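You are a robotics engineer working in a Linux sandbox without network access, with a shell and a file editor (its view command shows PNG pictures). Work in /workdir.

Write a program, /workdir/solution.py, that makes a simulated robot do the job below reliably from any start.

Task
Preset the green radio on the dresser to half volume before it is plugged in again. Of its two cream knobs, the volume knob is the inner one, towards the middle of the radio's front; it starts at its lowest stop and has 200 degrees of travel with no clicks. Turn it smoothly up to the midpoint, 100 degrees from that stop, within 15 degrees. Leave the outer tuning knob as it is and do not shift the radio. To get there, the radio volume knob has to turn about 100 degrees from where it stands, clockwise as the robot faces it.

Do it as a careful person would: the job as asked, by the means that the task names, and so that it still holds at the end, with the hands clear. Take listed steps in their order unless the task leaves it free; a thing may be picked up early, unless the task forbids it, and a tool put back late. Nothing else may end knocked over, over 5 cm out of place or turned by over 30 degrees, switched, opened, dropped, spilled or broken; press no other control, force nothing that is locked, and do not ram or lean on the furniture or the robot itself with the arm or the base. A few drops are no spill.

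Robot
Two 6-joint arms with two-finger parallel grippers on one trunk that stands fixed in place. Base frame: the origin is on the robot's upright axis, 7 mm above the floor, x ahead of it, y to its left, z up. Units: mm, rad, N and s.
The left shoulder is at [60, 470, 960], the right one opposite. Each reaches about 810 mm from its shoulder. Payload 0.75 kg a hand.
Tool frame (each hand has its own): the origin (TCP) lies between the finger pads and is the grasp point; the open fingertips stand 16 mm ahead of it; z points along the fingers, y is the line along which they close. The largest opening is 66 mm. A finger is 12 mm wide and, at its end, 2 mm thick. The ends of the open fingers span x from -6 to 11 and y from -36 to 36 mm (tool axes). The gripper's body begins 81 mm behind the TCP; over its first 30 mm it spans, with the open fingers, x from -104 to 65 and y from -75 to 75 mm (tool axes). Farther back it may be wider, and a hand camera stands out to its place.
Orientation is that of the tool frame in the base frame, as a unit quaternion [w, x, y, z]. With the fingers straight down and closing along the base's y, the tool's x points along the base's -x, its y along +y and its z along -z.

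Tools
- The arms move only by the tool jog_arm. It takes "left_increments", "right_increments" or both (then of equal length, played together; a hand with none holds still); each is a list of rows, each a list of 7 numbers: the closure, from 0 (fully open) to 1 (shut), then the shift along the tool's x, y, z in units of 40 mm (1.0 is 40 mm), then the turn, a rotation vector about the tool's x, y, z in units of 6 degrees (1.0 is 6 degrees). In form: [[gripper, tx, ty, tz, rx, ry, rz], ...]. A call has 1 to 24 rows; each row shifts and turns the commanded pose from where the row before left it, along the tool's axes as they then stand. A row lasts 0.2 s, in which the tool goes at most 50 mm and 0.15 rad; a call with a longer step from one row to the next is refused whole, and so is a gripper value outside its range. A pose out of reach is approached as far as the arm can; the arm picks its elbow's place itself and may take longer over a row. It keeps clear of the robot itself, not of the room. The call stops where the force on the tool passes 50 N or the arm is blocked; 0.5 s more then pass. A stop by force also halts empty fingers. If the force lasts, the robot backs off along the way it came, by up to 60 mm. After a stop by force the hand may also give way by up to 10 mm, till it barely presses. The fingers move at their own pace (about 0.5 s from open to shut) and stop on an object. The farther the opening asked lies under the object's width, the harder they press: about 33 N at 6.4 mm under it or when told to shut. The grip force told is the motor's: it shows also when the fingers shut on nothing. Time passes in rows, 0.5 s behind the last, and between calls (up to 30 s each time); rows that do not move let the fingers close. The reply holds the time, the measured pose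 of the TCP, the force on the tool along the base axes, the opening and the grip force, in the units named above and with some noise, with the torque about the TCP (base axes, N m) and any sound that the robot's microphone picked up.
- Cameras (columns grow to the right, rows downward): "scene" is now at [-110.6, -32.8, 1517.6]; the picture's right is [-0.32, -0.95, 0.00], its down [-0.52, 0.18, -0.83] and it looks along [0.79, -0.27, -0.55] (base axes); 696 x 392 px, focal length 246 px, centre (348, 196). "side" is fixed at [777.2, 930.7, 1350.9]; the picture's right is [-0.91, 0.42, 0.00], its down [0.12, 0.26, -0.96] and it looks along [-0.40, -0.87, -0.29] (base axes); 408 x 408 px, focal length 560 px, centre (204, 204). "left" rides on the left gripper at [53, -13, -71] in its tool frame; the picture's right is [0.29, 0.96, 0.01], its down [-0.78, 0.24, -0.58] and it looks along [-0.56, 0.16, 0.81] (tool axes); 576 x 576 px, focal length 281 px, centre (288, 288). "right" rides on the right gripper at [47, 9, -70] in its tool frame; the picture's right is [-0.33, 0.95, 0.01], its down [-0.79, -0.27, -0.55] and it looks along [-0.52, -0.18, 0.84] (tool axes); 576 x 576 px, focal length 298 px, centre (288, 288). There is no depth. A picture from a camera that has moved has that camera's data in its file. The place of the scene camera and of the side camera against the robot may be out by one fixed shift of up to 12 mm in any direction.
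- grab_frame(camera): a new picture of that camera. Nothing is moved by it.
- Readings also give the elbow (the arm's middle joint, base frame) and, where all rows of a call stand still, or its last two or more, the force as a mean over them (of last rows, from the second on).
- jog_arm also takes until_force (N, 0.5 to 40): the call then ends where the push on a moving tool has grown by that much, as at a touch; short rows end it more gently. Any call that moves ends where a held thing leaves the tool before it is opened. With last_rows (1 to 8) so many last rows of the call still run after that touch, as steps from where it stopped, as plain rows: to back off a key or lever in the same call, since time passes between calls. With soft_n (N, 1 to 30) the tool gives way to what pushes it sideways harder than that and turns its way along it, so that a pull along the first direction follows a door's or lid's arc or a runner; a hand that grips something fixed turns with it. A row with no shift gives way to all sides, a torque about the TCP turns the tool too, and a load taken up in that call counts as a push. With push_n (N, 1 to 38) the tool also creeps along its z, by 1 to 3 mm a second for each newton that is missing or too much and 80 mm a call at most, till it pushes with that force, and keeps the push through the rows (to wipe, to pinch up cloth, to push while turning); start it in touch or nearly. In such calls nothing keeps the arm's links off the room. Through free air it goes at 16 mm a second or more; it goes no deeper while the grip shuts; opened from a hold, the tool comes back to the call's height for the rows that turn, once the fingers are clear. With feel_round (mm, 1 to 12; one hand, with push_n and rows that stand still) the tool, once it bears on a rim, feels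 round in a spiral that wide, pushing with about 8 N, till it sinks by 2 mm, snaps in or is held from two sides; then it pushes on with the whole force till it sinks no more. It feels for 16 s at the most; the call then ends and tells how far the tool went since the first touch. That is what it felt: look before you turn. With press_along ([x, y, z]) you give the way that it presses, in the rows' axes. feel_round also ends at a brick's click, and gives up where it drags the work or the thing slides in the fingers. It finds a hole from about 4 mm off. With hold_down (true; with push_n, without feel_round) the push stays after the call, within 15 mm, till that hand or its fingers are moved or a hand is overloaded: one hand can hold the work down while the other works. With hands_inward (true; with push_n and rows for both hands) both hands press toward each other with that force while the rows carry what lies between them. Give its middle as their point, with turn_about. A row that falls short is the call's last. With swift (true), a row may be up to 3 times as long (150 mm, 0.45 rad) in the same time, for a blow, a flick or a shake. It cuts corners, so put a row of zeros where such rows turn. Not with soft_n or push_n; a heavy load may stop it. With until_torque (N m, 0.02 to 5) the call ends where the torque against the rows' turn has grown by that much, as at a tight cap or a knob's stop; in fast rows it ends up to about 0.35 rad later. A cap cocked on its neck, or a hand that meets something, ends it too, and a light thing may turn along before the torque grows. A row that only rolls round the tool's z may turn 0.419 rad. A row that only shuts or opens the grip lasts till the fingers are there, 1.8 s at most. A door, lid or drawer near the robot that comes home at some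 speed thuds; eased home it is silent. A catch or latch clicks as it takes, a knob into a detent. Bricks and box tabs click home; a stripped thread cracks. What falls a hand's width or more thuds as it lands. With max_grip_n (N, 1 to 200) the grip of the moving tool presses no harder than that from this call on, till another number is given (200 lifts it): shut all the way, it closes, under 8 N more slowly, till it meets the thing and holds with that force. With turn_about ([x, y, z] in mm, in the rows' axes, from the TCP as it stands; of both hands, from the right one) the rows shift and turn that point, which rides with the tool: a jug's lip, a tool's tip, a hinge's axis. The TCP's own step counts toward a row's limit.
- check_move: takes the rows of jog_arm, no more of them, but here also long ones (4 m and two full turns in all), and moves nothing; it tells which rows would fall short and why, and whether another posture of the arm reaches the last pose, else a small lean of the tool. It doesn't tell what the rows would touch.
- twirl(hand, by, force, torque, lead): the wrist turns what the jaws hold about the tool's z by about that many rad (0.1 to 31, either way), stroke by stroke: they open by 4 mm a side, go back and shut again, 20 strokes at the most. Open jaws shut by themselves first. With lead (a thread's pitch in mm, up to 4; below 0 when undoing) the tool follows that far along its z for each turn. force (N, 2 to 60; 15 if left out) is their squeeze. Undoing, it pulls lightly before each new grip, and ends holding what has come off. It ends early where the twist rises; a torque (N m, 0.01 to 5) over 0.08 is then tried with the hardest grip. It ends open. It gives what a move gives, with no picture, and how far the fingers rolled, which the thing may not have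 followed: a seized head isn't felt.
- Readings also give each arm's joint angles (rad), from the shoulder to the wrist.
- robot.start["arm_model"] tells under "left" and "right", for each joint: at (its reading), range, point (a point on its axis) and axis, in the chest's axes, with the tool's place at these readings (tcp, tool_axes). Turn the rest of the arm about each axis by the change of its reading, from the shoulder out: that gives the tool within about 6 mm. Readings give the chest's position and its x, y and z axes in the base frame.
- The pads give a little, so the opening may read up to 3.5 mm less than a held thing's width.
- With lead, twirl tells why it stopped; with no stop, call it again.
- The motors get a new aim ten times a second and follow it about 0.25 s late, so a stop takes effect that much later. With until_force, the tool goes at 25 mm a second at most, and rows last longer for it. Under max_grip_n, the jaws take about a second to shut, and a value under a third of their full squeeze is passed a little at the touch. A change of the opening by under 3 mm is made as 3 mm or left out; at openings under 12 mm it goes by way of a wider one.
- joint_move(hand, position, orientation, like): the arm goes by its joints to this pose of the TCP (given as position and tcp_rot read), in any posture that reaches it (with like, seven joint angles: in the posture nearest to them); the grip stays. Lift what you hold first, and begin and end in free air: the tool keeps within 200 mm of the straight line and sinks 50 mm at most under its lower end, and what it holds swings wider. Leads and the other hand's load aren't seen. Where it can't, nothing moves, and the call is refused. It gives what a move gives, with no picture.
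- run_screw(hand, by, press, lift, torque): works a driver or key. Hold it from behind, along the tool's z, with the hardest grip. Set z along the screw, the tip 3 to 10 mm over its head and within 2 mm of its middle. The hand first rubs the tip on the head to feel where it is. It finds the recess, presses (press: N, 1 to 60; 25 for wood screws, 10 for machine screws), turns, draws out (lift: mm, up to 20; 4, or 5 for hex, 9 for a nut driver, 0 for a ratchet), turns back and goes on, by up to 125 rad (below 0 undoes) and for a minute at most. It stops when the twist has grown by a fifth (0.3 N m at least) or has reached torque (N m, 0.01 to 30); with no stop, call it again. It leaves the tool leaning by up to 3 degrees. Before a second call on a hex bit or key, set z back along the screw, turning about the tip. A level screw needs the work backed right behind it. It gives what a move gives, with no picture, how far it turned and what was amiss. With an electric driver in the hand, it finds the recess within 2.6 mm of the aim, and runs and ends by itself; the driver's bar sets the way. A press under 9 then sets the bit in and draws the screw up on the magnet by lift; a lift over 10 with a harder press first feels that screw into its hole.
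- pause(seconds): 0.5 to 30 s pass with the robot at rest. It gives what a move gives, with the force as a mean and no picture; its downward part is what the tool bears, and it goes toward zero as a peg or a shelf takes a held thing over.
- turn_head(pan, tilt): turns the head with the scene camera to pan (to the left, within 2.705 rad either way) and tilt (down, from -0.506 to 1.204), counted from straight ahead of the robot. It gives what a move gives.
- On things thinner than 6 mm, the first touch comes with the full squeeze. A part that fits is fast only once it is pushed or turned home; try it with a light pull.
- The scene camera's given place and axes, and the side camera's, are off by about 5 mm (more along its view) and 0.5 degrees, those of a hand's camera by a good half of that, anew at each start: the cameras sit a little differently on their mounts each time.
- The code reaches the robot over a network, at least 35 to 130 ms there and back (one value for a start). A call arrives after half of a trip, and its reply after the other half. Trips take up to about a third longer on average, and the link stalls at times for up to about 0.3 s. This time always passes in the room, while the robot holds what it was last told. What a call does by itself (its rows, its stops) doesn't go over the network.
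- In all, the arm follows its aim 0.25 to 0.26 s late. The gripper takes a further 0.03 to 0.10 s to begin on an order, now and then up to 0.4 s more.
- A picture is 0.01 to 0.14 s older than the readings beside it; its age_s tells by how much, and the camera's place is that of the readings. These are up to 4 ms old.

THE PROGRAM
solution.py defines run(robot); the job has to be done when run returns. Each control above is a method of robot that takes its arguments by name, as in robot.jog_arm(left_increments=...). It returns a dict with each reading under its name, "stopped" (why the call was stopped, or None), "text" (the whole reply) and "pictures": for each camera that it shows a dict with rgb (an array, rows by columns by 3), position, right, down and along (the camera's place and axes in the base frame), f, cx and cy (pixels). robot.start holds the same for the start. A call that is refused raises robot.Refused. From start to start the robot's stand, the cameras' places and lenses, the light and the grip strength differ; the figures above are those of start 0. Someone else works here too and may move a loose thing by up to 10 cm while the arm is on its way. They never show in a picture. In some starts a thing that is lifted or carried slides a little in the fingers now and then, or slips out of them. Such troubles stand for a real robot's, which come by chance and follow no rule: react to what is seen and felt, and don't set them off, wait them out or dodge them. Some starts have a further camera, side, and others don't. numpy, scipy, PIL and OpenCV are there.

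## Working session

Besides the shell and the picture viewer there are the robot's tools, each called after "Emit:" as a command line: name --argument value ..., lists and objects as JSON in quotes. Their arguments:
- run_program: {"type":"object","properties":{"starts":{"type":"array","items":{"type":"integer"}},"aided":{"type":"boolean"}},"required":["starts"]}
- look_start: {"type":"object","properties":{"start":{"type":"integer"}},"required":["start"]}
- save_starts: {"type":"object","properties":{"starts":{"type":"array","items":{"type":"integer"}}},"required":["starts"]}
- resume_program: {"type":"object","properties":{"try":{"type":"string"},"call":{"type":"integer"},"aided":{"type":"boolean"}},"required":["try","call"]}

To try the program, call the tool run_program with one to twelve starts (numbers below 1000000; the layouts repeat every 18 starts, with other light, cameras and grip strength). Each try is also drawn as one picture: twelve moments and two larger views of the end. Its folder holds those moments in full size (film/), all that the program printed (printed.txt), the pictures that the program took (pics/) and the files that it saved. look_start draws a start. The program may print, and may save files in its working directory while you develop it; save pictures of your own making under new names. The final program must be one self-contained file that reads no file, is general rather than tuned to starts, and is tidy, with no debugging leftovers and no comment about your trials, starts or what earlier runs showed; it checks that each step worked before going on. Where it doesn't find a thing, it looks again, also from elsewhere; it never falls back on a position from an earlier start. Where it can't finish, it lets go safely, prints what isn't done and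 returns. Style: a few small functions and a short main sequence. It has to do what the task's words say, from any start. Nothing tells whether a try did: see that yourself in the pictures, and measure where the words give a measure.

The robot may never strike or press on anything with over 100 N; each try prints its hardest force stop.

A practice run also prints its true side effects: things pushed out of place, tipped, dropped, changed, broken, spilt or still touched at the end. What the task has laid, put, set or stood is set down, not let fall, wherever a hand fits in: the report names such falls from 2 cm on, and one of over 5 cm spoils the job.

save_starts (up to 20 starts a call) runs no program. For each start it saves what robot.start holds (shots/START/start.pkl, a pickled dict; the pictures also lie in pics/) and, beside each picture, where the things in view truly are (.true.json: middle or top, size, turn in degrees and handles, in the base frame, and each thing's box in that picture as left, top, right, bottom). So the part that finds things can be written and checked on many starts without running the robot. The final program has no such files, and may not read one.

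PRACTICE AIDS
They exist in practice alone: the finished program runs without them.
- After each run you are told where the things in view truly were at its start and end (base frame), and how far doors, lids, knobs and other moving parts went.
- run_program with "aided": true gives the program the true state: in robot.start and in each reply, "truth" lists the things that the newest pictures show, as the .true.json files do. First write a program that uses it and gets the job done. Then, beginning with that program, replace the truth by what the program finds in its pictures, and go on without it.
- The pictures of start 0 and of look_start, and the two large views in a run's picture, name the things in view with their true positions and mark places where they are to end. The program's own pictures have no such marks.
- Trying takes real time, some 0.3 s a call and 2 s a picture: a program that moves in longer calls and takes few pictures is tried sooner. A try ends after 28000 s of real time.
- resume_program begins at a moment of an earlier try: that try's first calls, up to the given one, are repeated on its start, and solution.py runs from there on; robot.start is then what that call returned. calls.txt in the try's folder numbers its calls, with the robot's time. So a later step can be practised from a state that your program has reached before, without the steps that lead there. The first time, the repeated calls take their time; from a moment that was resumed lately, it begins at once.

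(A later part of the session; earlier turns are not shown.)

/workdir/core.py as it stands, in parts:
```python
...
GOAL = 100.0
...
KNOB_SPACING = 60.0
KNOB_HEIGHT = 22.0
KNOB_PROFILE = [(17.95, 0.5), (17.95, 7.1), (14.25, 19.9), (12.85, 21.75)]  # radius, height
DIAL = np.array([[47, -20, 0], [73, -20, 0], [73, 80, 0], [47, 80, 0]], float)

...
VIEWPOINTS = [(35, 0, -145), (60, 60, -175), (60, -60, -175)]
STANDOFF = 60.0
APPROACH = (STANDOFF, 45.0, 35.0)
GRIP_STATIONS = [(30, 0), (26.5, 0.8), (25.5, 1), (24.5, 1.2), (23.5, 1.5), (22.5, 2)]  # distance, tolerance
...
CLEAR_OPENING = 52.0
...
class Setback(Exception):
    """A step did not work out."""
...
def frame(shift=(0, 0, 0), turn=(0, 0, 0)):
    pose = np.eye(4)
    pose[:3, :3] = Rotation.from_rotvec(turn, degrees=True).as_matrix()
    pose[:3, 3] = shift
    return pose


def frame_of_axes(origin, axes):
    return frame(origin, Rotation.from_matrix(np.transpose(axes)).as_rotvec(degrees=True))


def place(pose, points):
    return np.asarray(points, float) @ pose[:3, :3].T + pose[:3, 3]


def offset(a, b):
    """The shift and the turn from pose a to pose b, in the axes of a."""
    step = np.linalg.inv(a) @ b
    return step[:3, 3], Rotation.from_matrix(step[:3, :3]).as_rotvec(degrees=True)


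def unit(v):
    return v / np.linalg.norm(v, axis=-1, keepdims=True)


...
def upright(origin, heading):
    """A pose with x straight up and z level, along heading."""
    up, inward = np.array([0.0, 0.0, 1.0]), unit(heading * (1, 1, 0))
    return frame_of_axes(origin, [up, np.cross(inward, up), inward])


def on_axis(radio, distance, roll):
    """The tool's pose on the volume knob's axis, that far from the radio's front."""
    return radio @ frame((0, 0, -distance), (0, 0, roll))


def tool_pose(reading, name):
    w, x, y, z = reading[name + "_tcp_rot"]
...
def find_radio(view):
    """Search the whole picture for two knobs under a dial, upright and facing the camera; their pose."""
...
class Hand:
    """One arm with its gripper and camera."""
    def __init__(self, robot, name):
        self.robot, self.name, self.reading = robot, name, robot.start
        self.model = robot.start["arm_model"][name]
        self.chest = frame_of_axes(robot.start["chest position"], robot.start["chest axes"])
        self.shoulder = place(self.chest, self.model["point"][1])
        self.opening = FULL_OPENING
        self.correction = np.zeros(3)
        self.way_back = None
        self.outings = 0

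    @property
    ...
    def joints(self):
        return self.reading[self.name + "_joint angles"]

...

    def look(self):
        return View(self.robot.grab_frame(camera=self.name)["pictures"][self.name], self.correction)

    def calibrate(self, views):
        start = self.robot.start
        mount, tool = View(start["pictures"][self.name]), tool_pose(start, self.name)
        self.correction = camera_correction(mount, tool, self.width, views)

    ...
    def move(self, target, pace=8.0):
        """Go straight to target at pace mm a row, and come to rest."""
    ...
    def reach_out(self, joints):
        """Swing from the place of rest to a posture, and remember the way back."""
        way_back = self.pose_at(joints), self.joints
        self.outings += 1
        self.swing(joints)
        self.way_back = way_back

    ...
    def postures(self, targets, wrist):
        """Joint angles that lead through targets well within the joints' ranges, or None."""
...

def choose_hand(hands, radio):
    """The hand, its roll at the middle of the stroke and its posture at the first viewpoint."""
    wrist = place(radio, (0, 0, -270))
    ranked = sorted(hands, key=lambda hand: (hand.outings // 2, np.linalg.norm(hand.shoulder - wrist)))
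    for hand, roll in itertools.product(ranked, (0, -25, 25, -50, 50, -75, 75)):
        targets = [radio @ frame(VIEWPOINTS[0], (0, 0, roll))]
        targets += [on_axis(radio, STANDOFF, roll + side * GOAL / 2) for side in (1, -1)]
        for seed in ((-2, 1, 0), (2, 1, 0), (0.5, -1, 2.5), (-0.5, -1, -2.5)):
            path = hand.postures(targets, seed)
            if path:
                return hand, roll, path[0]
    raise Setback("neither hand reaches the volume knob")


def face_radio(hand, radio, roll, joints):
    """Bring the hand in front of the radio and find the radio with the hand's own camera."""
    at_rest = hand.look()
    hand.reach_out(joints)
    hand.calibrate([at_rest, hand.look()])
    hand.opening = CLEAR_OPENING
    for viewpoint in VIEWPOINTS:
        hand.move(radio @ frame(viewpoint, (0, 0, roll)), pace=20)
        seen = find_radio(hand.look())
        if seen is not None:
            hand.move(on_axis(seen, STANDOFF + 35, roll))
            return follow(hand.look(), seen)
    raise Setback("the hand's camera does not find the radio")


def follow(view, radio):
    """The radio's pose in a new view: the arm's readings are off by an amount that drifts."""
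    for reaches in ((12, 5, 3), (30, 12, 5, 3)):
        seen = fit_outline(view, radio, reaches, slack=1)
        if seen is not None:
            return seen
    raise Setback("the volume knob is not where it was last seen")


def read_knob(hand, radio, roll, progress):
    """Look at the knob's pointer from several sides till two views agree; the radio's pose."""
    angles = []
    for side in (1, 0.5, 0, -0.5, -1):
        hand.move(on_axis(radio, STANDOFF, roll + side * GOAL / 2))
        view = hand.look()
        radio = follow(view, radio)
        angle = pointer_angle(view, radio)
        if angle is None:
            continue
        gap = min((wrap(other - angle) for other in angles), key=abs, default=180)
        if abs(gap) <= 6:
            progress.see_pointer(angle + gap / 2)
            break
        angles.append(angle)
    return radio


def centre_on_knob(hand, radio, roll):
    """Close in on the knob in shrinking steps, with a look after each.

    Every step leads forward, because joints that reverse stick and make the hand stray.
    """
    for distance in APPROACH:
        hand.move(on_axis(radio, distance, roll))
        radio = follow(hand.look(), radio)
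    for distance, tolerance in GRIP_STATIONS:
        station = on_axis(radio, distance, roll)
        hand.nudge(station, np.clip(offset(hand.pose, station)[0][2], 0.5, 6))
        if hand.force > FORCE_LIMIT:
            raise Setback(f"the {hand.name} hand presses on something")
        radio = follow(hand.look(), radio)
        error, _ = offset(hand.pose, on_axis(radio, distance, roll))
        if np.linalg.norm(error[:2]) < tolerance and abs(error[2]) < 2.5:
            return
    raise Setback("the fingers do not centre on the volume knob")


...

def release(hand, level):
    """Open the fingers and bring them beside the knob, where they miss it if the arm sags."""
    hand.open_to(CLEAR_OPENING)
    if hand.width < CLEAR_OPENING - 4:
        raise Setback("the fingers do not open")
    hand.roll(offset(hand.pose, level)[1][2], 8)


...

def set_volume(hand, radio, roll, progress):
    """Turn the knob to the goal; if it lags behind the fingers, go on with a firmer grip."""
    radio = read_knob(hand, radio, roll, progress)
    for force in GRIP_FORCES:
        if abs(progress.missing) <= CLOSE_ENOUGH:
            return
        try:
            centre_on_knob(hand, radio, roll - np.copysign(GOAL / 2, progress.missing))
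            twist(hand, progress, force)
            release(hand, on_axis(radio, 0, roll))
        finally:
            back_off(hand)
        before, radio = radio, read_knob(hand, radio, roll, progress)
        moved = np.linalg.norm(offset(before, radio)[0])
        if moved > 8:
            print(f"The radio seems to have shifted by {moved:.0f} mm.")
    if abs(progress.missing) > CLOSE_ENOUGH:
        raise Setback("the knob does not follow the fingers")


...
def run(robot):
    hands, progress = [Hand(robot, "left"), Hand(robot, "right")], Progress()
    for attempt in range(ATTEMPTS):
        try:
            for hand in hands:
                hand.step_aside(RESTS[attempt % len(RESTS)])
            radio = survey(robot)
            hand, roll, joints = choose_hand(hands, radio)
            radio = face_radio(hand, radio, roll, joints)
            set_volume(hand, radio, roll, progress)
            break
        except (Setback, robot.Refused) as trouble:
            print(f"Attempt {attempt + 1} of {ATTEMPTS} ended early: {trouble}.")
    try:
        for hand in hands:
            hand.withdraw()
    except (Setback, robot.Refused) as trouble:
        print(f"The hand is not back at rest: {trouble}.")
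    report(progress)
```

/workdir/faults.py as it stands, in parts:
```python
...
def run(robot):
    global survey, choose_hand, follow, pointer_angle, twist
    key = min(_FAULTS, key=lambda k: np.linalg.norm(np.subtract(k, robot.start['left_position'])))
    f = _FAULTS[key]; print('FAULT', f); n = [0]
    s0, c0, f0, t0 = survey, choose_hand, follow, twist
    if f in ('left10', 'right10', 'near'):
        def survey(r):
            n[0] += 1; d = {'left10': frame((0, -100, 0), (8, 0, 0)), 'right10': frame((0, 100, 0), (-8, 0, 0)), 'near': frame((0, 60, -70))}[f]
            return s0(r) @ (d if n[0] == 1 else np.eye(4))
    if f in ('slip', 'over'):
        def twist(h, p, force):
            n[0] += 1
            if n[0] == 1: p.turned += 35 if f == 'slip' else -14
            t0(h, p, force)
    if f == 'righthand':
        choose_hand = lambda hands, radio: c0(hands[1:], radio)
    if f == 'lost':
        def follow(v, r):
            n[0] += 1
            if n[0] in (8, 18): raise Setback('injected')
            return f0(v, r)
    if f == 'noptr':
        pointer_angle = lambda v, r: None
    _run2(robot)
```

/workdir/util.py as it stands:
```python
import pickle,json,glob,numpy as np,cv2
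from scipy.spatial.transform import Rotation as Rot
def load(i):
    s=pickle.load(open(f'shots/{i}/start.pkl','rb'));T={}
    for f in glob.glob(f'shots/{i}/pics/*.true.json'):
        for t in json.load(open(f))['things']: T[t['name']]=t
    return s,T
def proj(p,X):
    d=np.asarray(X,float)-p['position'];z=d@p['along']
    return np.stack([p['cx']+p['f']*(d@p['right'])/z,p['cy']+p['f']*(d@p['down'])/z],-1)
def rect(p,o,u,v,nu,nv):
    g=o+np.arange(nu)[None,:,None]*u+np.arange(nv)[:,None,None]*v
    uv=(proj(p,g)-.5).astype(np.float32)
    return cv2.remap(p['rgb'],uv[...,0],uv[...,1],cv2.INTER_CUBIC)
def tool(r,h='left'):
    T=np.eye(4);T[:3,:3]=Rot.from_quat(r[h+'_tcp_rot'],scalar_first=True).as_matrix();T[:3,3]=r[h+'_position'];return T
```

```bash
cd /workdir && cat > t28.py <<'EOF'
from util import *
from core import *
import types
np.set_printoptions(precision=0,suppress=True,linewidth=200)
rows=[]
for i in range(18):
    for j in (i,i+18):
        s,T=load(j); k=T.get('radio volume knob')
        if k: break
    if not k: print(i,'none'); continue
    a=unit(np.array(k['axis']));tr=frame_of_axes(k['pivot'],[(0,0,1),np.cross(a,(0,0,1)),a])
    rb=types.SimpleNamespace(start=s);H=[Hand(rb,'left'),Hand(rb,'right')]
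    w=place(tr,(0,0,-270))
    # how much farther along its axis could the radio be
    far=[]
    for h in H:
        best=None
        for d in range(-60,160,10):
            ok=any(h.postures([on_axis(tr@frame((0,0,d)),24,0)],seed) for seed in ((-2,1,0),(2,1,0)))
            if ok: best=d
        far.append(best)
    print(i,tr[:3,3],'yaw %.1f'%np.degrees(np.arctan2(a[1],a[0])),'base in radio',place(np.linalg.inv(tr),(0,0,0))[1:],'wrist dist',np.array([np.linalg.norm(h.shoulder-w) for h in H]),'spare',far)
print(np.degrees(H[0].model['range']))
EOF
python t28.py
```

```text
0 [547.  57. 950.] yaw -14.5 base in radio [ 192. -515.] wrist dist [413. 636.] spare [150, None]
1 [564. -28. 959.] yaw -20.4 base in radio [ 171. -538.] wrist dist [475. 592.] spare [90, -40]
2 [549.  36. 967.] yaw -15.7 base in radio [ 183. -519.] wrist dist [427. 623.] spare [150, None]
3 [614. -20. 953.] yaw -21.2 base in radio [ 203. -580.] wrist dist [496. 626.] spare [60, None]
4 [548.  10. 947.] yaw -12.8 base in radio [ 131. -532.] wrist dist [459. 585.] spare [120, -20]
5 [636. -71. 957.] yaw -20.4 base in radio [ 155. -621.] wrist dist [551. 590.] spare [0, -40]
6 [627.  19. 956.] yaw -19.9 base in radio [ 231. -583.] wrist dist [476. 660.] spare [80, None]
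7 [478. 414. 962.] yaw 26.8 base in radio [ 154. -613.] wrist dist [251. 782.] spare [150, None]
8 [ 588. -113.  950.] yaw -26.8 base in radio [ 164. -576.] wrist dist [543. 558.] spare [0, 110]
9 [617.  23. 964.] yaw -13.9 base in radio [ 171. -593.] wrist dist [483. 631.] spare [80, None]
10 [559.   5. 947.] yaw -19.9 base in radio [ 195. -524.] wrist dist [447. 618.] spare [120, None]
11 [582. -43. 960.] yaw -20.4 base in radio [ 163. -560.] wrist dist [498. 587.] spare [60, -10]
12 [568.  43. 953.] yaw -16.3 base in radio [ 200. -533.] wrist dist [431. 639.] spare [140, None]
13 [573.   9. 964.] yaw -17.4 base in radio [ 180. -544.] wrist dist [458. 615.] spare [110, None]
14 [582. -43. 966.] yaw -20.4 base in radio [ 163. -560.] wrist dist [497. 587.] spare [60, 0]
15 [577.  47. 960.] yaw -16.3 base in radio [ 207. -541.] wrist dist [433. 646.] spare [140, None]
16 [584.   6. 960.] yaw -16.8 base in radio [ 175. -557.] wrist dist [469. 614.] spare [100, None]
17 [575.   6. 949.] yaw -17.5 base in radio [ 179. -547.] wrist dist [461. 614.] spare [100, None]
[[-175.  175.]
 [-104.   70.]
 [   0.    0.]
 [   2.  178.]
 [-175.  175.]
 [-105.  126.]
 [-175.  175.]]
```

```bash
cd /workdir && cp core.py core_v9.py && python - <<'EOF'
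s=open('core.py').read()
def rep(a,b):
    global s
    assert s.count(a)==1,(s.count(a),a)
    s=s.replace(a,b)
rep('''KNOB_HEIGHT = 22.0
''','''KNOB_HEIGHT = 22.0
GRIP_HEIGHT = 15.0  # the middle of where the pads meet the knob
''')
rep('''STANDOFF = 60.0
''','''LINE_UP = 95.0
STANDOFF = 60.0
''')
rep('''def on_axis(radio, distance, roll):
    """The tool's pose on the volume knob's axis, that far from the radio's front."""
    return radio @ frame((0, 0, -distance), (0, 0, roll))


''','')
rep('''        self.way_back = None
        self.outings = 0
''','''        self.mid_roll = 0.0  # halfway through the stroke
        self.lean = 0.0  # sideways and down, to gain reach
        self.way_back = None
        self.outings = 0
''')
rep('''    def look(self):''','''    def viewpoint(self, radio, spot):
        return radio @ frame(spot, (0, 0, self.mid_roll))

    def on_axis(self, radio, distance, roll=0.0):
        """The pose that points at the volume knob, that far from the radio's front."""
        grip = radio @ frame((0, 0, -GRIP_HEIGHT), (self.lean, -abs(self.lean), 0))
        return grip @ frame((0, 0, GRIP_HEIGHT - distance), (0, 0, self.mid_roll + roll))

    def look(self):''')
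a=s.index('def choose_hand'); b=s.index('def follow(')
s=s[:a]+'''def choose_hand(hands, radio):
    """The hand whose wrist has room for the stroke, and its posture at the first viewpoint."""
    wrist = place(radio, (0, 0, -270))
    ranked = sorted(hands, key=lambda hand: (hand.outings // 2, np.linalg.norm(hand.shoulder - wrist)))
    for hand, roll in itertools.product(ranked, (0, -25, 25, -50, 50, -75, 75)):
        hand.mid_roll, hand.lean = roll, 0
        targets = [hand.viewpoint(radio, VIEWPOINTS[0])]
        targets += [hand.on_axis(radio, LINE_UP, side * GOAL / 2) for side in (1, -1)]
        for seed in ((-2, 1, 0), (2, 1, 0), (0.5, -1, 2.5), (-0.5, -1, -2.5)):
            path = hand.postures(targets, seed)
            if path:
                return hand, path[0]
    raise Setback("neither hand reaches the volume knob")


def face_radio(hand, radio, joints):
    """Bring the hand in front of the radio and find the radio with the hand's own camera."""
    at_rest = hand.look()
    hand.reach_out(joints)
    hand.calibrate([at_rest, hand.look()])
    hand.opening = CLEAR_OPENING
    for spot in VIEWPOINTS:
        hand.move(hand.viewpoint(radio, spot), pace=20)
        seen = find_radio(hand.look())
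        if seen is not None:
            return seen
    raise Setback("the hand's camera does not find the radio")


def line_up(hand, radio):
    """Point the fingers at the volume knob, leaning no more than the arm's reach demands."""
    deepest = GRIP_STATIONS[-1][0]
    for lean in (0, 3, -3, 6, -6, 9, -9):
        hand.lean = lean
        if hand.postures([hand.on_axis(radio, deepest)], hand.joints[4:]):
            hand.move(hand.on_axis(radio, LINE_UP))
            return follow(hand.look(), radio)
    raise Setback(f"the {hand.name} hand does not reach the volume knob")


'''+s[b:]
rep('def read_knob(hand, radio, roll, progress):','def read_knob(hand, radio, progress):')
rep('hand.move(on_axis(radio, STANDOFF, roll + side * GOAL / 2))','hand.move(hand.on_axis(radio, STANDOFF, side * GOAL / 2))')
rep('hand.move(on_axis(radio, distance, roll))','hand.move(hand.on_axis(radio, distance, roll))')
rep('station = on_axis(','station = hand.on_axis(')
rep('offset(hand.pose, on_axis(radio, distance, roll))','offset(hand.pose, hand.on_axis(radio, distance, roll))')
rep('def release(hand, level):','def release(hand, radio):')
rep('offset(hand.pose, level)','offset(hand.pose, hand.on_axis(radio, 0))')
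rep('def set_volume(hand, radio, roll, progress):','def set_volume(hand, radio, progress):')
s=s.replace('read_knob(hand, radio, roll, progress)','read_knob(hand, radio, progress)')
rep('roll - np.copysign','-np.copysign')
rep('release(hand, on_axis(radio, 0, roll))','release(hand, radio)')
rep('''            hand, roll, joints = choose_hand(hands, radio)
            radio = face_radio(hand, radio, roll, joints)
            set_volume(hand, radio, roll, progress)
''','''            hand, joints = choose_hand(hands, radio)
            radio = face_radio(hand, radio, joints)
            radio = line_up(hand, radio)
            set_volume(hand, radio, progress)
''')
open('core.py','w').write(s)
from util import load
plan={5:None,23:9,8:6,3:9,21:-9}
table={tuple(load(i)[0]['left_position']):f for i,f in plan.items()}
open('faults.py','w').write('''

_FAULTS = %r
_run2 = run
def run(robot):
    global line_up
    key = min(_FAULTS, key=lambda k: np.linalg.norm(np.subtract(k, robot.start['left_position'])))
    f = _FAULTS[key]; l0 = line_up
    def line_up(hand, radio):
        r = l0(hand, radio); print('lean', hand.lean, 'forced', f)
        if f is not None: hand.lean = -f
        return r
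    _run2(robot)
''' % table)
EOF
cat core.py devtail.py faults.py > solution.py; python -m pyflakes core.py; python -c "
from core import *
r=upright(np.array([636,-71,957.]),np.array([.94,-.35,0]))
for L in (0,9,-9): print(L,np.linalg.norm(place(r@frame(turn=(L,-abs(L),0)),(0,0,-270))-(60,470,960)))"
```

```text
0 551.3052987700852
9 582.319776577551
-9 536.2920729215568
python3.13: No module named pyflakes
```

Emit:
run_program --starts '[5,23,8,3]'

```text
start 5: the program ran to its end; ended at 66 s after 48 calls; force stops 0; side effects: none; picture: runs/010_start5/film.png
truly, at the start (base frame, mm): radio volume knob middle [626.0, -68.0, 957.0], turned to 0.0 degrees (shut 0.0, open 200.0); radio tuning knob middle [605.0, -124.0, 957.0], turned to 0.0 degrees (shut 0.0, open 280.0); kitchen radio middle [694.0, -59.0, 980.0], turned -111.0 degrees
truly, at the end (base frame, mm): radio volume knob middle [626.0, -68.0, 957.0], turned to 99.5 degrees (shut 0.0, open 200.0)
truly, parts that move: radio volume knob turns from 0 (shut) to 200 (open) degrees: 0 at the start, 0 to 99.5 on the way, 99.5 at the end; radio tuning knob turns from 0 (shut) to 280 (open) degrees: 0 at the start, 0 to 0 on the way, 0 at the end; left dresser drawer slides from 0 (shut) to 323 (open) mm: 0 at the start, 0 to 0 on the way, 0 at the end
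lean 0 forced None
Done: the volume knob stands 99 degrees from its stop, going by its pointer.

start 23: the program ran to its end; ended at 66 s after 48 calls; force stops 0; side effects: none; picture: runs/010_start23/film.png
truly, at the start (base frame, mm): radio volume knob middle [626.0, -68.0, 957.0], turned to 0.0 degrees (shut 0.0, open 200.0); radio tuning knob middle [605.0, -124.0, 957.0], turned to 0.0 degrees (shut 0.0, open 280.0); kitchen radio middle [694.0, -59.0, 980.0], turned -111.0 degrees; radio cord middle [728.0, -208.0, 914.0]
truly, at the end (base frame, mm): radio volume knob middle [627.0, -69.0, 957.0], turned to 103.0 degrees (shut 0.0, open 200.0)
truly, parts that move: radio volume knob turns from 0 (shut) to 200 (open) degrees: 0 at the start, 0 to 103 on the way, 103 at the end; radio tuning knob turns from 0 (shut) to 280 (open) degrees: 0 at the start, 0 to 0 on the way, 0 at the end; left dresser drawer slides from 0 (shut) to 323 (open) mm: 0 at the start, 0 to 0 on the way, 0 at the end
lean 0 forced 9
Done: the volume knob stands 102 degrees from its stop, going by its pointer.

start 8: the program ran to its end; ended at 63 s after 48 calls; force stops 0; side effects: none; picture: runs/010_start8/film.png
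truly, at the start (base frame, mm): radio volume knob middle [579.0, -108.0, 950.0], turned to 0.0 degrees (shut 0.0, open 200.0); radio tuning knob middle [552.0, -162.0, 950.0], turned to 0.0 degrees (shut 0.0, open 280.0); kitchen radio middle [647.0, -107.0, 973.0], turned -117.0 degrees; radio cord middle [658.0, -242.0, 907.0]; radio plug middle [658.0, -305.0, 904.0], turned 160.0 degrees
truly, at the end (base frame, mm): radio volume knob middle [580.0, -109.0, 950.0], turned to 100.2 degrees (shut 0.0, open 200.0)
truly, parts that move: radio volume knob turns from 0 (shut) to 200 (open) degrees: 0 at the start, 0 to 100.4 on the way, 100.2 at the end; radio tuning knob turns from 0 (shut) to 280 (open) degrees: 0 at the start, 0 to 0 on the way, 0 at the end; left dresser drawer slides from 0 (shut) to 323 (open) mm: 0 at the start, 0 to 0 on the way, 0 at the end
lean 0 forced 6
Done: the volume knob stands 101 degrees from its stop, going by its pointer.

start 3: the program ran to its end; ended at 63 s after 48 calls; force stops 0; side effects: none; picture: runs/010_start3/film.png
truly, at the start (base frame, mm): radio volume knob middle [604.0, -16.0, 953.0], turned to 0.0 degrees (shut 0.0, open 200.0); radio tuning knob middle [582.0, -72.0, 953.0], turned to 0.0 degrees (shut 0.0, open 280.0); kitchen radio middle [672.0, -8.0, 975.0], turned -111.0 degrees; radio cord middle [705.0, -156.0, 909.0]
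truly, at the end (base frame, mm): radio volume knob middle [607.0, -17.0, 953.0], turned to 101.4 degrees (shut 0.0, open 200.0)
truly, parts that move: radio volume knob turns from 0 (shut) to 200 (open) degrees: 0 at the start, 0 to 101.4 on the way, 101.4 at the end; radio tuning knob turns from 0 (shut) to 280 (open) degrees: 0 at the start, 0 to 0 on the way, 0 at the end; left dresser drawer slides from 0 (shut) to 323 (open) mm: 0 at the start, 0 to 0 on the way, 0 at the end
lean 0 forced 9
Done: the volume knob stands 101 degrees from its stop, going by its pointer.
```

```bash
cd /workdir && cp core.py solution.py && wc -l solution.py && awk 'length>115' solution.py; sed -n '/^class Progress/,$p' solution.py | sed -n '150,330p'
```

```text
621 solution.py
        for target in targets:
            fit = least_squares(misfit, x, args=(target,), bounds=(low, high), max_nfev=60)
            x = fit.x
            if fit.cost > 1 or (np.minimum(x - low, high - x) < JOINT_MARGINS).any():
                return None
            path.append(x @ moving)
        return path


# ---------------------------------------------------------------- the job

def survey(robot):
    """Look round with the head till the radio shows; its pose."""
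    for tilt, pan in itertools.product((0.65, 0.35, 0.95), (0.0, 0.6, -0.6, 1.2, -1.2)):
        robot.turn_head(pan=pan, tilt=tilt)
        radio = find_radio(View(robot.grab_frame(camera="scene")["pictures"]["scene"]))
        if radio is not None:
            return upright(radio[:3, 3], radio[:3, 2])
    raise Setback("the head camera does not find the radio")


def choose_hand(hands, radio):
    """The hand whose wrist has room for the stroke, and its posture at the first viewpoint."""
    wrist = place(radio, (0, 0, -270))
    ranked = sorted(hands, key=lambda hand: (hand.outings // 2, np.linalg.norm(hand.shoulder - wrist)))
    for hand, roll in itertools.product(ranked, (0, -25, 25, -50, 50, -75, 75)):
        hand.mid_roll, hand.lean = roll, 0
        targets = [hand.viewpoint(radio, VIEWPOINTS[0])]
        targets += [hand.on_axis(radio, LINE_UP, side * GOAL / 2) for side in (1, -1)]
        for seed in ((-2, 1, 0), (2, 1, 0), (0.5, -1, 2.5), (-0.5, -1, -2.5)):
            path = hand.postures(targets, seed)
            if path:
                return hand, path[0]
    raise Setback("neither hand reaches the volume knob")


def face_radio(hand, radio, joints):
    """Bring the hand in front of the radio and find the radio with the hand's own camera."""
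    at_rest = hand.look()
    hand.reach_out(joints)
    hand.calibrate([at_rest, hand.look()])
    hand.opening = CLEAR_OPENING
    for spot in VIEWPOINTS:
        hand.move(hand.viewpoint(radio, spot), pace=20)
        seen = find_radio(hand.look())
        if seen is not None:
            return seen
    raise Setback("the hand's camera does not find the radio")


def line_up(hand, radio):
    """Point the fingers at the volume knob, leaning no more than the arm's reach demands."""
    deepest = GRIP_STATIONS[-1][0]
    for lean in (0, 3, -3, 6, -6, 9, -9):
        hand.lean = lean
        if hand.postures([hand.on_axis(radio, deepest)], hand.joints[4:]):
            hand.move(hand.on_axis(radio, LINE_UP))
            return follow(hand.look(), radio)
    raise Setback(f"the {hand.name} hand does not reach the volume knob")


def follow(view, radio):
    """The radio's pose in a new view: the arm's readings are off by an amount that drifts."""
    for reaches in ((12, 5, 3), (30, 12, 5, 3)):
        seen = fit_outline(view, radio, reaches, slack=1)
        if seen is not None:
            return seen
    raise Setback("the volume knob is not where it was last seen")


def read_knob(hand, radio, progress):
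    """Look at the knob's pointer from several sides till two views agree; the radio's pose."""
    angles = []
    for side in (1, 0.5, 0, -0.5, -1):
        hand.move(hand.on_axis(radio, STANDOFF, side * GOAL / 2))
        view = hand.look()
        radio = follow(view, radio)
        angle = pointer_angle(view, radio)
        if angle is None:
            continue
        gap = min((wrap(other - angle) for other in angles), key=abs, default=180)
        if abs(gap) <= 6:
            progress.see_pointer(angle + gap / 2)
            break
        angles.append(angle)
    return radio


def centre_on_knob(hand, radio, roll):
    """Close in on the knob in shrinking steps, with a look after each.

    Every step leads forward, because joints that reverse stick and make the hand stray.
    """
    for distance in APPROACH:
        hand.move(hand.on_axis(radio, distance, roll))
        radio = follow(hand.look(), radio)
    for distance, tolerance in GRIP_STATIONS:
        station = hand.on_axis(radio, distance, roll)
        hand.nudge(station, np.clip(offset(hand.pose, station)[0][2], 0.5, 6))
        if hand.force > FORCE_LIMIT:
            raise Setback(f"the {hand.name} hand presses on something")
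        radio = follow(hand.look(), radio)
        error, _ = offset(hand.pose, hand.on_axis(radio, distance, roll))
        if np.linalg.norm(error[:2]) < tolerance and abs(error[2]) < 2.5:
            return
    raise Setback("the fingers do not centre on the volume knob")


def twist(hand, progress, force):
    """Grip the knob and turn it by what is missing, in one smooth stroke."""
    hand.open_to(0, max_grip_n=force)
    if not 22 < hand.width < 39:
        raise Setback(f"the fingers closed to {hand.width} mm, which is not the knob")
    before = hand.pose
    try:
        hand.roll(progress.missing, 24)
    finally:
        progress.add_stroke(offset(before, hand.pose)[1][2])


def release(hand, radio):
    """Open the fingers and bring them beside the knob, where they miss it if the arm sags."""
    hand.open_to(CLEAR_OPENING)
    if hand.width < CLEAR_OPENING - 4:
        raise Setback("the fingers do not open")
    hand.roll(offset(hand.pose, hand.on_axis(radio, 0))[1][2], 8)


def back_off(hand):
    """Draw the open fingers straight off the knob."""
    hand.open_to(CLEAR_OPENING)
    line = hand.pose
    for step in np.linspace(1, 4, 10):
        hand.nudge(line, -step)


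def set_volume(hand, radio, progress):
    """Turn the knob to the goal; if it lags behind the fingers, go on with a firmer grip."""
    radio = read_knob(hand, radio, progress)
    for force in GRIP_FORCES:
        if abs(progress.missing) <= CLOSE_ENOUGH:
            return
        try:
            centre_on_knob(hand, radio, -np.copysign(GOAL / 2, progress.missing))
            twist(hand, progress, force)
            release(hand, radio)
        finally:
            back_off(hand)
        before, radio = radio, read_knob(hand, radio, progress)
        moved = np.linalg.norm(offset(before, radio)[0])
        if moved > 8:
            print(f"The radio seems to have shifted by {moved:.0f} mm.")
    if abs(progress.missing) > CLOSE_ENOUGH:
        raise Setback("the knob does not follow the fingers")


def report(progress):
    source = "its pointer" if progress.confirmed else "the wrist alone"
    verdict = "Done" if abs(progress.missing) <= CLOSE_ENOUGH else "Not done, half volume is not set"
    print(f"{verdict}: the volume knob stands {progress.turned:.0f} degrees from its stop, going by {source}.")


def run(robot):
    hands, progress = [Hand(robot, "left"), Hand(robot, "right")], Progress()
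    for attempt in range(ATTEMPTS):
        try:
            for hand in hands:
                hand.step_aside(RESTS[attempt % len(RESTS)])
            radio = survey(robot)
            hand, joints = choose_hand(hands, radio)
            radio = face_radio(hand, radio, joints)
            radio = line_up(hand, radio)
            set_volume(hand, radio, progress)
            break
        except (Setback, robot.Refused) as trouble:
            print(f"Attempt {attempt + 1} of {ATTEMPTS} ended early: {trouble}.")
    try:
        for hand in hands:
            hand.withdraw()
    except (Setback, robot.Refused) as trouble:
        print(f"The hand is not back at rest: {trouble}.")
```

Emit:
run_program --starts '[1800,1801,1802,1803,1804,1805,1806,1807,1808,1809,1810,1811]'

```text
start 1800: the program ran to its end; ended at 64 s after 48 calls; force stops 0; side effects: none; picture: runs/011_start1800/film.png
truly, at the start (base frame, mm): radio volume knob middle [536.0, 60.0, 950.0], turned to 0.0 degrees (shut 0.0, open 200.0); radio tuning knob middle [521.0, 2.0, 950.0], turned to 0.0 degrees (shut 0.0, open 280.0); kitchen radio middle [603.0, 76.0, 973.0], turned -105.0 degrees; radio cord middle [651.0, -68.0, 907.0]; radio plug middle [668.0, -136.0, 904.0], turned 170.0 degrees
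truly, at the end (base frame, mm): radio volume knob middle [537.0, 59.0, 950.0], turned to 99.7 degrees (shut 0.0, open 200.0)
truly, parts that move: radio volume knob turns from 0 (shut) to 200 (open) degrees: 0 at the start, 0 to 99.7 on the way, 99.7 at the end; radio tuning knob turns from 0 (shut) to 280 (open) degrees: 0 at the start, 0 to 0 on the way, 0 at the end; left dresser drawer slides from 0 (shut) to 323 (open) mm: 0 at the start, 0 to 0 on the way, 0 at the end
Done: the volume knob stands 99 degrees from its stop, going by its pointer.

start 1801: the program ran to its end; ended at 63 s after 50 calls; force stops 0; side effects: none; picture: runs/011_start1801/film.png
truly, at the start (base frame, mm): radio volume knob middle [554.0, -24.0, 959.0], turned to 0.0 degrees (shut 0.0, open 200.0); radio tuning knob middle [533.0, -80.0, 959.0], turned to 0.0 degrees (shut 0.0, open 280.0); kitchen radio middle [622.0, -16.0, 982.0], turned -111.0 degrees; radio cord middle [645.0, -170.0, 921.0]; radio plug middle [654.0, -233.0, 913.0], turned -165.0 degrees
truly, at the end (base frame, mm): radio volume knob middle [555.0, -25.0, 959.0], turned to 99.6 degrees (shut 0.0, open 200.0)
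truly, parts that move: radio volume knob turns from 0 (shut) to 200 (open) degrees: 0 at the start, 0 to 99.6 on the way, 99.6 at the end; radio tuning knob turns from 0 (shut) to 280 (open) degrees: 0 at the start, 0 to 0 on the way, 0 at the end; left dresser drawer slides from 0 (shut) to 323 (open) mm: 0 at the start, 0 to 0 on the way, 0 at the end
Done: the volume knob stands 99 degrees from its stop, going by its pointer.

start 1802: the program ran to its end; ended at 65 s after 48 calls; force stops 0; side effects: none; picture: runs/011_start1802/film.png
truly, at the start (base frame, mm): radio volume knob middle [539.0, 39.0, 967.0], turned to 0.0 degrees (shut 0.0, open 200.0); radio tuning knob middle [523.0, -19.0, 967.0], turned to 0.0 degrees (shut 0.0, open 280.0); kitchen radio middle [606.0, 53.0, 990.0], turned -106.0 degrees; radio cord middle [652.0, -92.0, 924.0]
truly, at the end (base frame, mm): radio volume knob middle [540.0, 38.0, 967.0], turned to 99.9 degrees (shut 0.0, open 200.0)
truly, parts that move: radio volume knob turns from 0 (shut) to 200 (open) degrees: 0 at the start, 0 to 99.9 on the way, 99.9 at the end; radio tuning knob turns from 0 (shut) to 280 (open) degrees: 0 at the start, 0 to 0 on the way, 0 at the end; left dresser drawer slides from 0 (shut) to 323 (open) mm: 0 at the start, 0 to 0 on the way, 0 at the end
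Done: the volume knob stands 99 degrees from its stop, going by its pointer.

start 1803: the program ran to its end; ended at 62 s after 48 calls; force stops 0; side effects: none; picture: runs/011_start1803/film.png
truly, at the start (base frame, mm): radio volume knob middle [604.0, -16.0, 953.0], turned to 0.0 degrees (shut 0.0, open 200.0); radio tuning knob middle [582.0, -72.0, 953.0], turned to 0.0 degrees (shut 0.0, open 280.0); kitchen radio middle [672.0, -7.0, 975.0], turned -111.0 degrees; radio cord middle [705.0, -156.0, 909.0]
truly, at the end (base frame, mm): radio volume knob middle [604.0, -16.0, 953.0], turned to 99.3 degrees (shut 0.0, open 200.0)
truly, parts that move: radio volume knob turns from 0 (shut) to 200 (open) degrees: 0 at the start, 0 to 99.3 on the way, 99.3 at the end; radio tuning knob turns from 0 (shut) to 280 (open) degrees: 0 at the start, 0 to 0 on the way, 0 at the end; left dresser drawer slides from 0 (shut) to 323 (open) mm: 0 at the start, 0 to 0 on the way, 0 at the end
Done: the volume knob stands 98 degrees from its stop, going by its pointer.

start 1804: the program ran to its end; ended at 65 s after 48 calls; force stops 0; side effects: none; picture: runs/011_start1804/film.png
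truly, at the start (base frame, mm): radio volume knob middle [538.0, 12.0, 947.0], turned to 0.0 degrees (shut 0.0, open 200.0); radio tuning knob middle [524.0, -46.0, 947.0], turned to 0.0 degrees (shut 0.0, open 280.0); kitchen radio middle [604.0, 30.0, 970.0], turned -103.0 degrees; radio cord middle [655.0, -111.0, 904.0]; radio plug middle [677.0, -178.0, 901.0], turned 173.0 degrees
truly, at the end (base frame, mm): radio volume knob middle [538.0, 12.0, 947.0], turned to 99.8 degrees (shut 0.0, open 200.0)
truly, parts that move: radio volume knob turns from 0 (shut) to 200 (open) degrees: 0 at the start, 0 to 99.8 on the way, 99.8 at the end; radio tuning knob turns from 0 (shut) to 280 (open) degrees: 0 at the start, 0 to 0 on the way, 0 at the end; left dresser drawer slides from 0 (shut) to 323 (open) mm: 0 at the start, 0 to 0 on the way, 0 at the end
Done: the volume knob stands 100 degrees from its stop, going by its pointer.

start 1805: the program ran to its end; ended at 64 s after 50 calls; force stops 0; side effects: none; picture: runs/011_start1805/film.png
truly, at the start (base frame, mm): radio volume knob middle [626.0, -68.0, 957.0], turned to 0.0 degrees (shut 0.0, open 200.0); radio tuning knob middle [605.0, -124.0, 957.0], turned to 0.0 degrees (shut 0.0, open 280.0); kitchen radio middle [694.0, -59.0, 980.0], turned -111.0 degrees
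truly, at the end (base frame, mm): radio volume knob middle [626.0, -68.0, 957.0], turned to 99.7 degrees (shut 0.0, open 200.0)
truly, parts that move: radio volume knob turns from 0 (shut) to 200 (open) degrees: 0 at the start, 0 to 99.7 on the way, 99.7 at the end; radio tuning knob turns from 0 (shut) to 280 (open) degrees: 0 at the start, 0 to 0 on the way, 0 at the end; left dresser drawer slides from 0 (shut) to 323 (open) mm: 0 at the start, 0 to 0 on the way, 0 at the end
Done: the volume knob stands 98 degrees from its stop, going by its pointer.

start 1806: the program ran to its end; ended at 62 s after 48 calls; force stops 0; side effects: none; picture: runs/011_start1806/film.png
truly, at the start (base frame, mm): radio volume knob middle [617.0, 23.0, 956.0], turned to 0.0 degrees (shut 0.0, open 200.0); radio tuning knob middle [597.0, -34.0, 956.0], turned to 0.0 degrees (shut 0.0, open 280.0); kitchen radio middle [685.0, 32.0, 978.0], turned -110.0 degrees
truly, at the end (base frame, mm): radio volume knob middle [617.0, 23.0, 956.0], turned to 99.3 degrees (shut 0.0, open 200.0)
truly, parts that move: radio volume knob turns from 0 (shut) to 200 (open) degrees: 0 at the start, 0 to 99.3 on the way, 99.3 at the end; radio tuning knob turns from 0 (shut) to 280 (open) degrees: 0 at the start, 0 to 0 on the way, 0 at the end; left dresser drawer slides from 0 (shut) to 323 (open) mm: 0 at the start, 0 to 0 on the way, 0 at the end
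Done: the volume knob stands 98 degrees from its stop, going by its pointer.

start 1807: the program ran to its end; ended at 62 s after 50 calls; force stops 0; side effects: none; picture: runs/011_start1807/film.png
truly, at the start (base frame, mm): radio volume knob middle [468.0, 410.0, 962.0], turned to 0.0 degrees (shut 0.0, open 200.0); radio tuning knob middle [495.0, 356.0, 962.0], turned to 0.0 degrees (shut 0.0, open 280.0); kitchen radio middle [508.0, 465.0, 984.0], turned -63.0 degrees
truly, at the end (base frame, mm): radio volume knob middle [468.0, 410.0, 962.0], turned to 100.6 degrees (shut 0.0, open 200.0); kitchen radio middle [508.0, 465.0, 984.0], turned -63.0 degrees; radio tuning knob middle [495.0, 356.0, 962.0], turned to 0.0 degrees (shut 0.0, open 280.0)
truly, parts that move: radio volume knob turns from 0 (shut) to 200 (open) degrees: 0 at the start, 0 to 100.6 on the way, 100.6 at the end; radio tuning knob turns from 0 (shut) to 280 (open) degrees: 0 at the start, 0 to 0 on the way, 0 at the end; left dresser drawer slides from 0 (shut) to 323 (open) mm: 0 at the start, 0 to 0 on the way, 0 at the end
Done: the volume knob stands 99 degrees from its stop, going by its pointer.

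start 1808: the program ran to its end; ended at 65 s after 50 calls; force stops 0; side effects: none; picture: runs/011_start1808/film.png
truly, at the start (base frame, mm): radio volume knob middle [579.0, -108.0, 950.0], turned to 0.0 degrees (shut 0.0, open 200.0); radio tuning knob middle [552.0, -162.0, 950.0], turned to 0.0 degrees (shut 0.0, open 280.0); kitchen radio middle [647.0, -107.0, 973.0], turned -117.0 degrees; radio cord middle [660.0, -249.0, 907.0]; radio plug middle [669.0, -318.0, 904.0], turned 164.0 degrees
truly, at the end (base frame, mm): radio volume knob middle [579.0, -108.0, 950.0], turned to 99.8 degrees (shut 0.0, open 200.0); green rechargeable cell middle [592.0, -584.0, 909.0], turned -97.0 degrees
truly, parts that move: radio volume knob turns from 0 (shut) to 200 (open) degrees: 0 at the start, 0 to 99.8 on the way, 99.8 at the end; radio tuning knob turns from 0 (shut) to 280 (open) degrees: 0 at the start, 0 to 0 on the way, 0 at the end; left dresser drawer slides from 0 (shut) to 323 (open) mm: 0 at the start, 0 to 0 on the way, 0 at the end
Done: the volume knob stands 100 degrees from its stop, going by its pointer.

start 1809: the program ran to its end; ended at 68 s after 50 calls; force stops 0; side effects: none; picture: runs/011_start1809/film.png
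truly, at the start (base frame, mm): radio volume knob middle [607.0, 26.0, 964.0], turned to 0.0 degrees (shut 0.0, open 200.0); radio tuning knob middle [593.0, -32.0, 964.0], turned to 0.0 degrees (shut 0.0, open 280.0); kitchen radio middle [674.0, 43.0, 987.0], turned -104.0 degrees
truly, at the end (base frame, mm): radio volume knob middle [607.0, 26.0, 964.0], turned to 100.1 degrees (shut 0.0, open 200.0)
truly, parts that move: radio volume knob turns from 0 (shut) to 200 (open) degrees: 0 at the start, 0 to 100.1 on the way, 100.1 at the end; radio tuning knob turns from 0 (shut) to 280 (open) degrees: 0 at the start, 0 to 0 on the way, 0 at the end; left dresser drawer slides from 0 (shut) to 323 (open) mm: 0 at the start, 0 to 0 on the way, 0 at the end
Done: the volume knob stands 98 degrees from its stop, going by its pointer.

start 1810: the program ran to its end; ended at 66 s after 52 calls; force stops 0; side effects: none; picture: runs/011_start1810/film.png
truly, at the start (base frame, mm): radio volume knob middle [549.0, 8.0, 947.0], turned to 0.0 degrees (shut 0.0, open 200.0); radio tuning knob middle [528.0, -48.0, 947.0], turned to 0.0 degrees (shut 0.0, open 280.0); kitchen radio middle [617.0, 18.0, 970.0], turned -110.0 degrees; radio cord middle [643.0, -107.0, 903.0]; radio plug middle [674.0, -164.0, 901.0], turned 170.0 degrees; green rechargeable cell middle [615.0, -463.0, 906.0], turned -90.0 degrees
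truly, at the end (base frame, mm): radio volume knob middle [549.0, 8.0, 947.0], turned to 99.5 degrees (shut 0.0, open 200.0)
truly, parts that move: radio volume knob turns from 0 (shut) to 200 (open) degrees: 0 at the start, 0 to 99.5 on the way, 99.5 at the end; radio tuning knob turns from 0 (shut) to 280 (open) degrees: 0 at the start, 0 to 0 on the way, 0 at the end; left dresser drawer slides from 0 (shut) to 323 (open) mm: 0 at the start, 0 to 0 on the way, 0 at the end
Done: the volume knob stands 98 degrees from its stop, going by its pointer.

start 1811: the program ran to its end; ended at 64 s after 48 calls; force stops 0; side effects: none; picture: runs/011_start1811/film.png
truly, at the start (base frame, mm): radio volume knob middle [572.0, -39.0, 960.0], turned to 0.0 degrees (shut 0.0, open 200.0); radio tuning knob middle [551.0, -96.0, 960.0], turned to 0.0 degrees (shut 0.0, open 280.0); kitchen radio middle [640.0, -30.0, 982.0], turned -110.0 degrees; radio cord middle [667.0, -162.0, 916.0]
truly, at the end (base frame, mm): radio volume knob middle [573.0, -41.0, 960.0], turned to 99.4 degrees (shut 0.0, open 200.0)
truly, parts that move: radio volume knob turns from 0 (shut) to 200 (open) degrees: 0 at the start, 0 to 99.4 on the way, 99.4 at the end; radio tuning knob turns from 0 (shut) to 280 (open) degrees: 0 at the start, 0 to 0 on the way, 0 at the end; left dresser drawer slides from 0 (shut) to 323 (open) mm: 0 at the start, 0 to 0 on the way, 0 at the end
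Done: the volume knob stands 99 degrees from its stop, going by its pointer.
```

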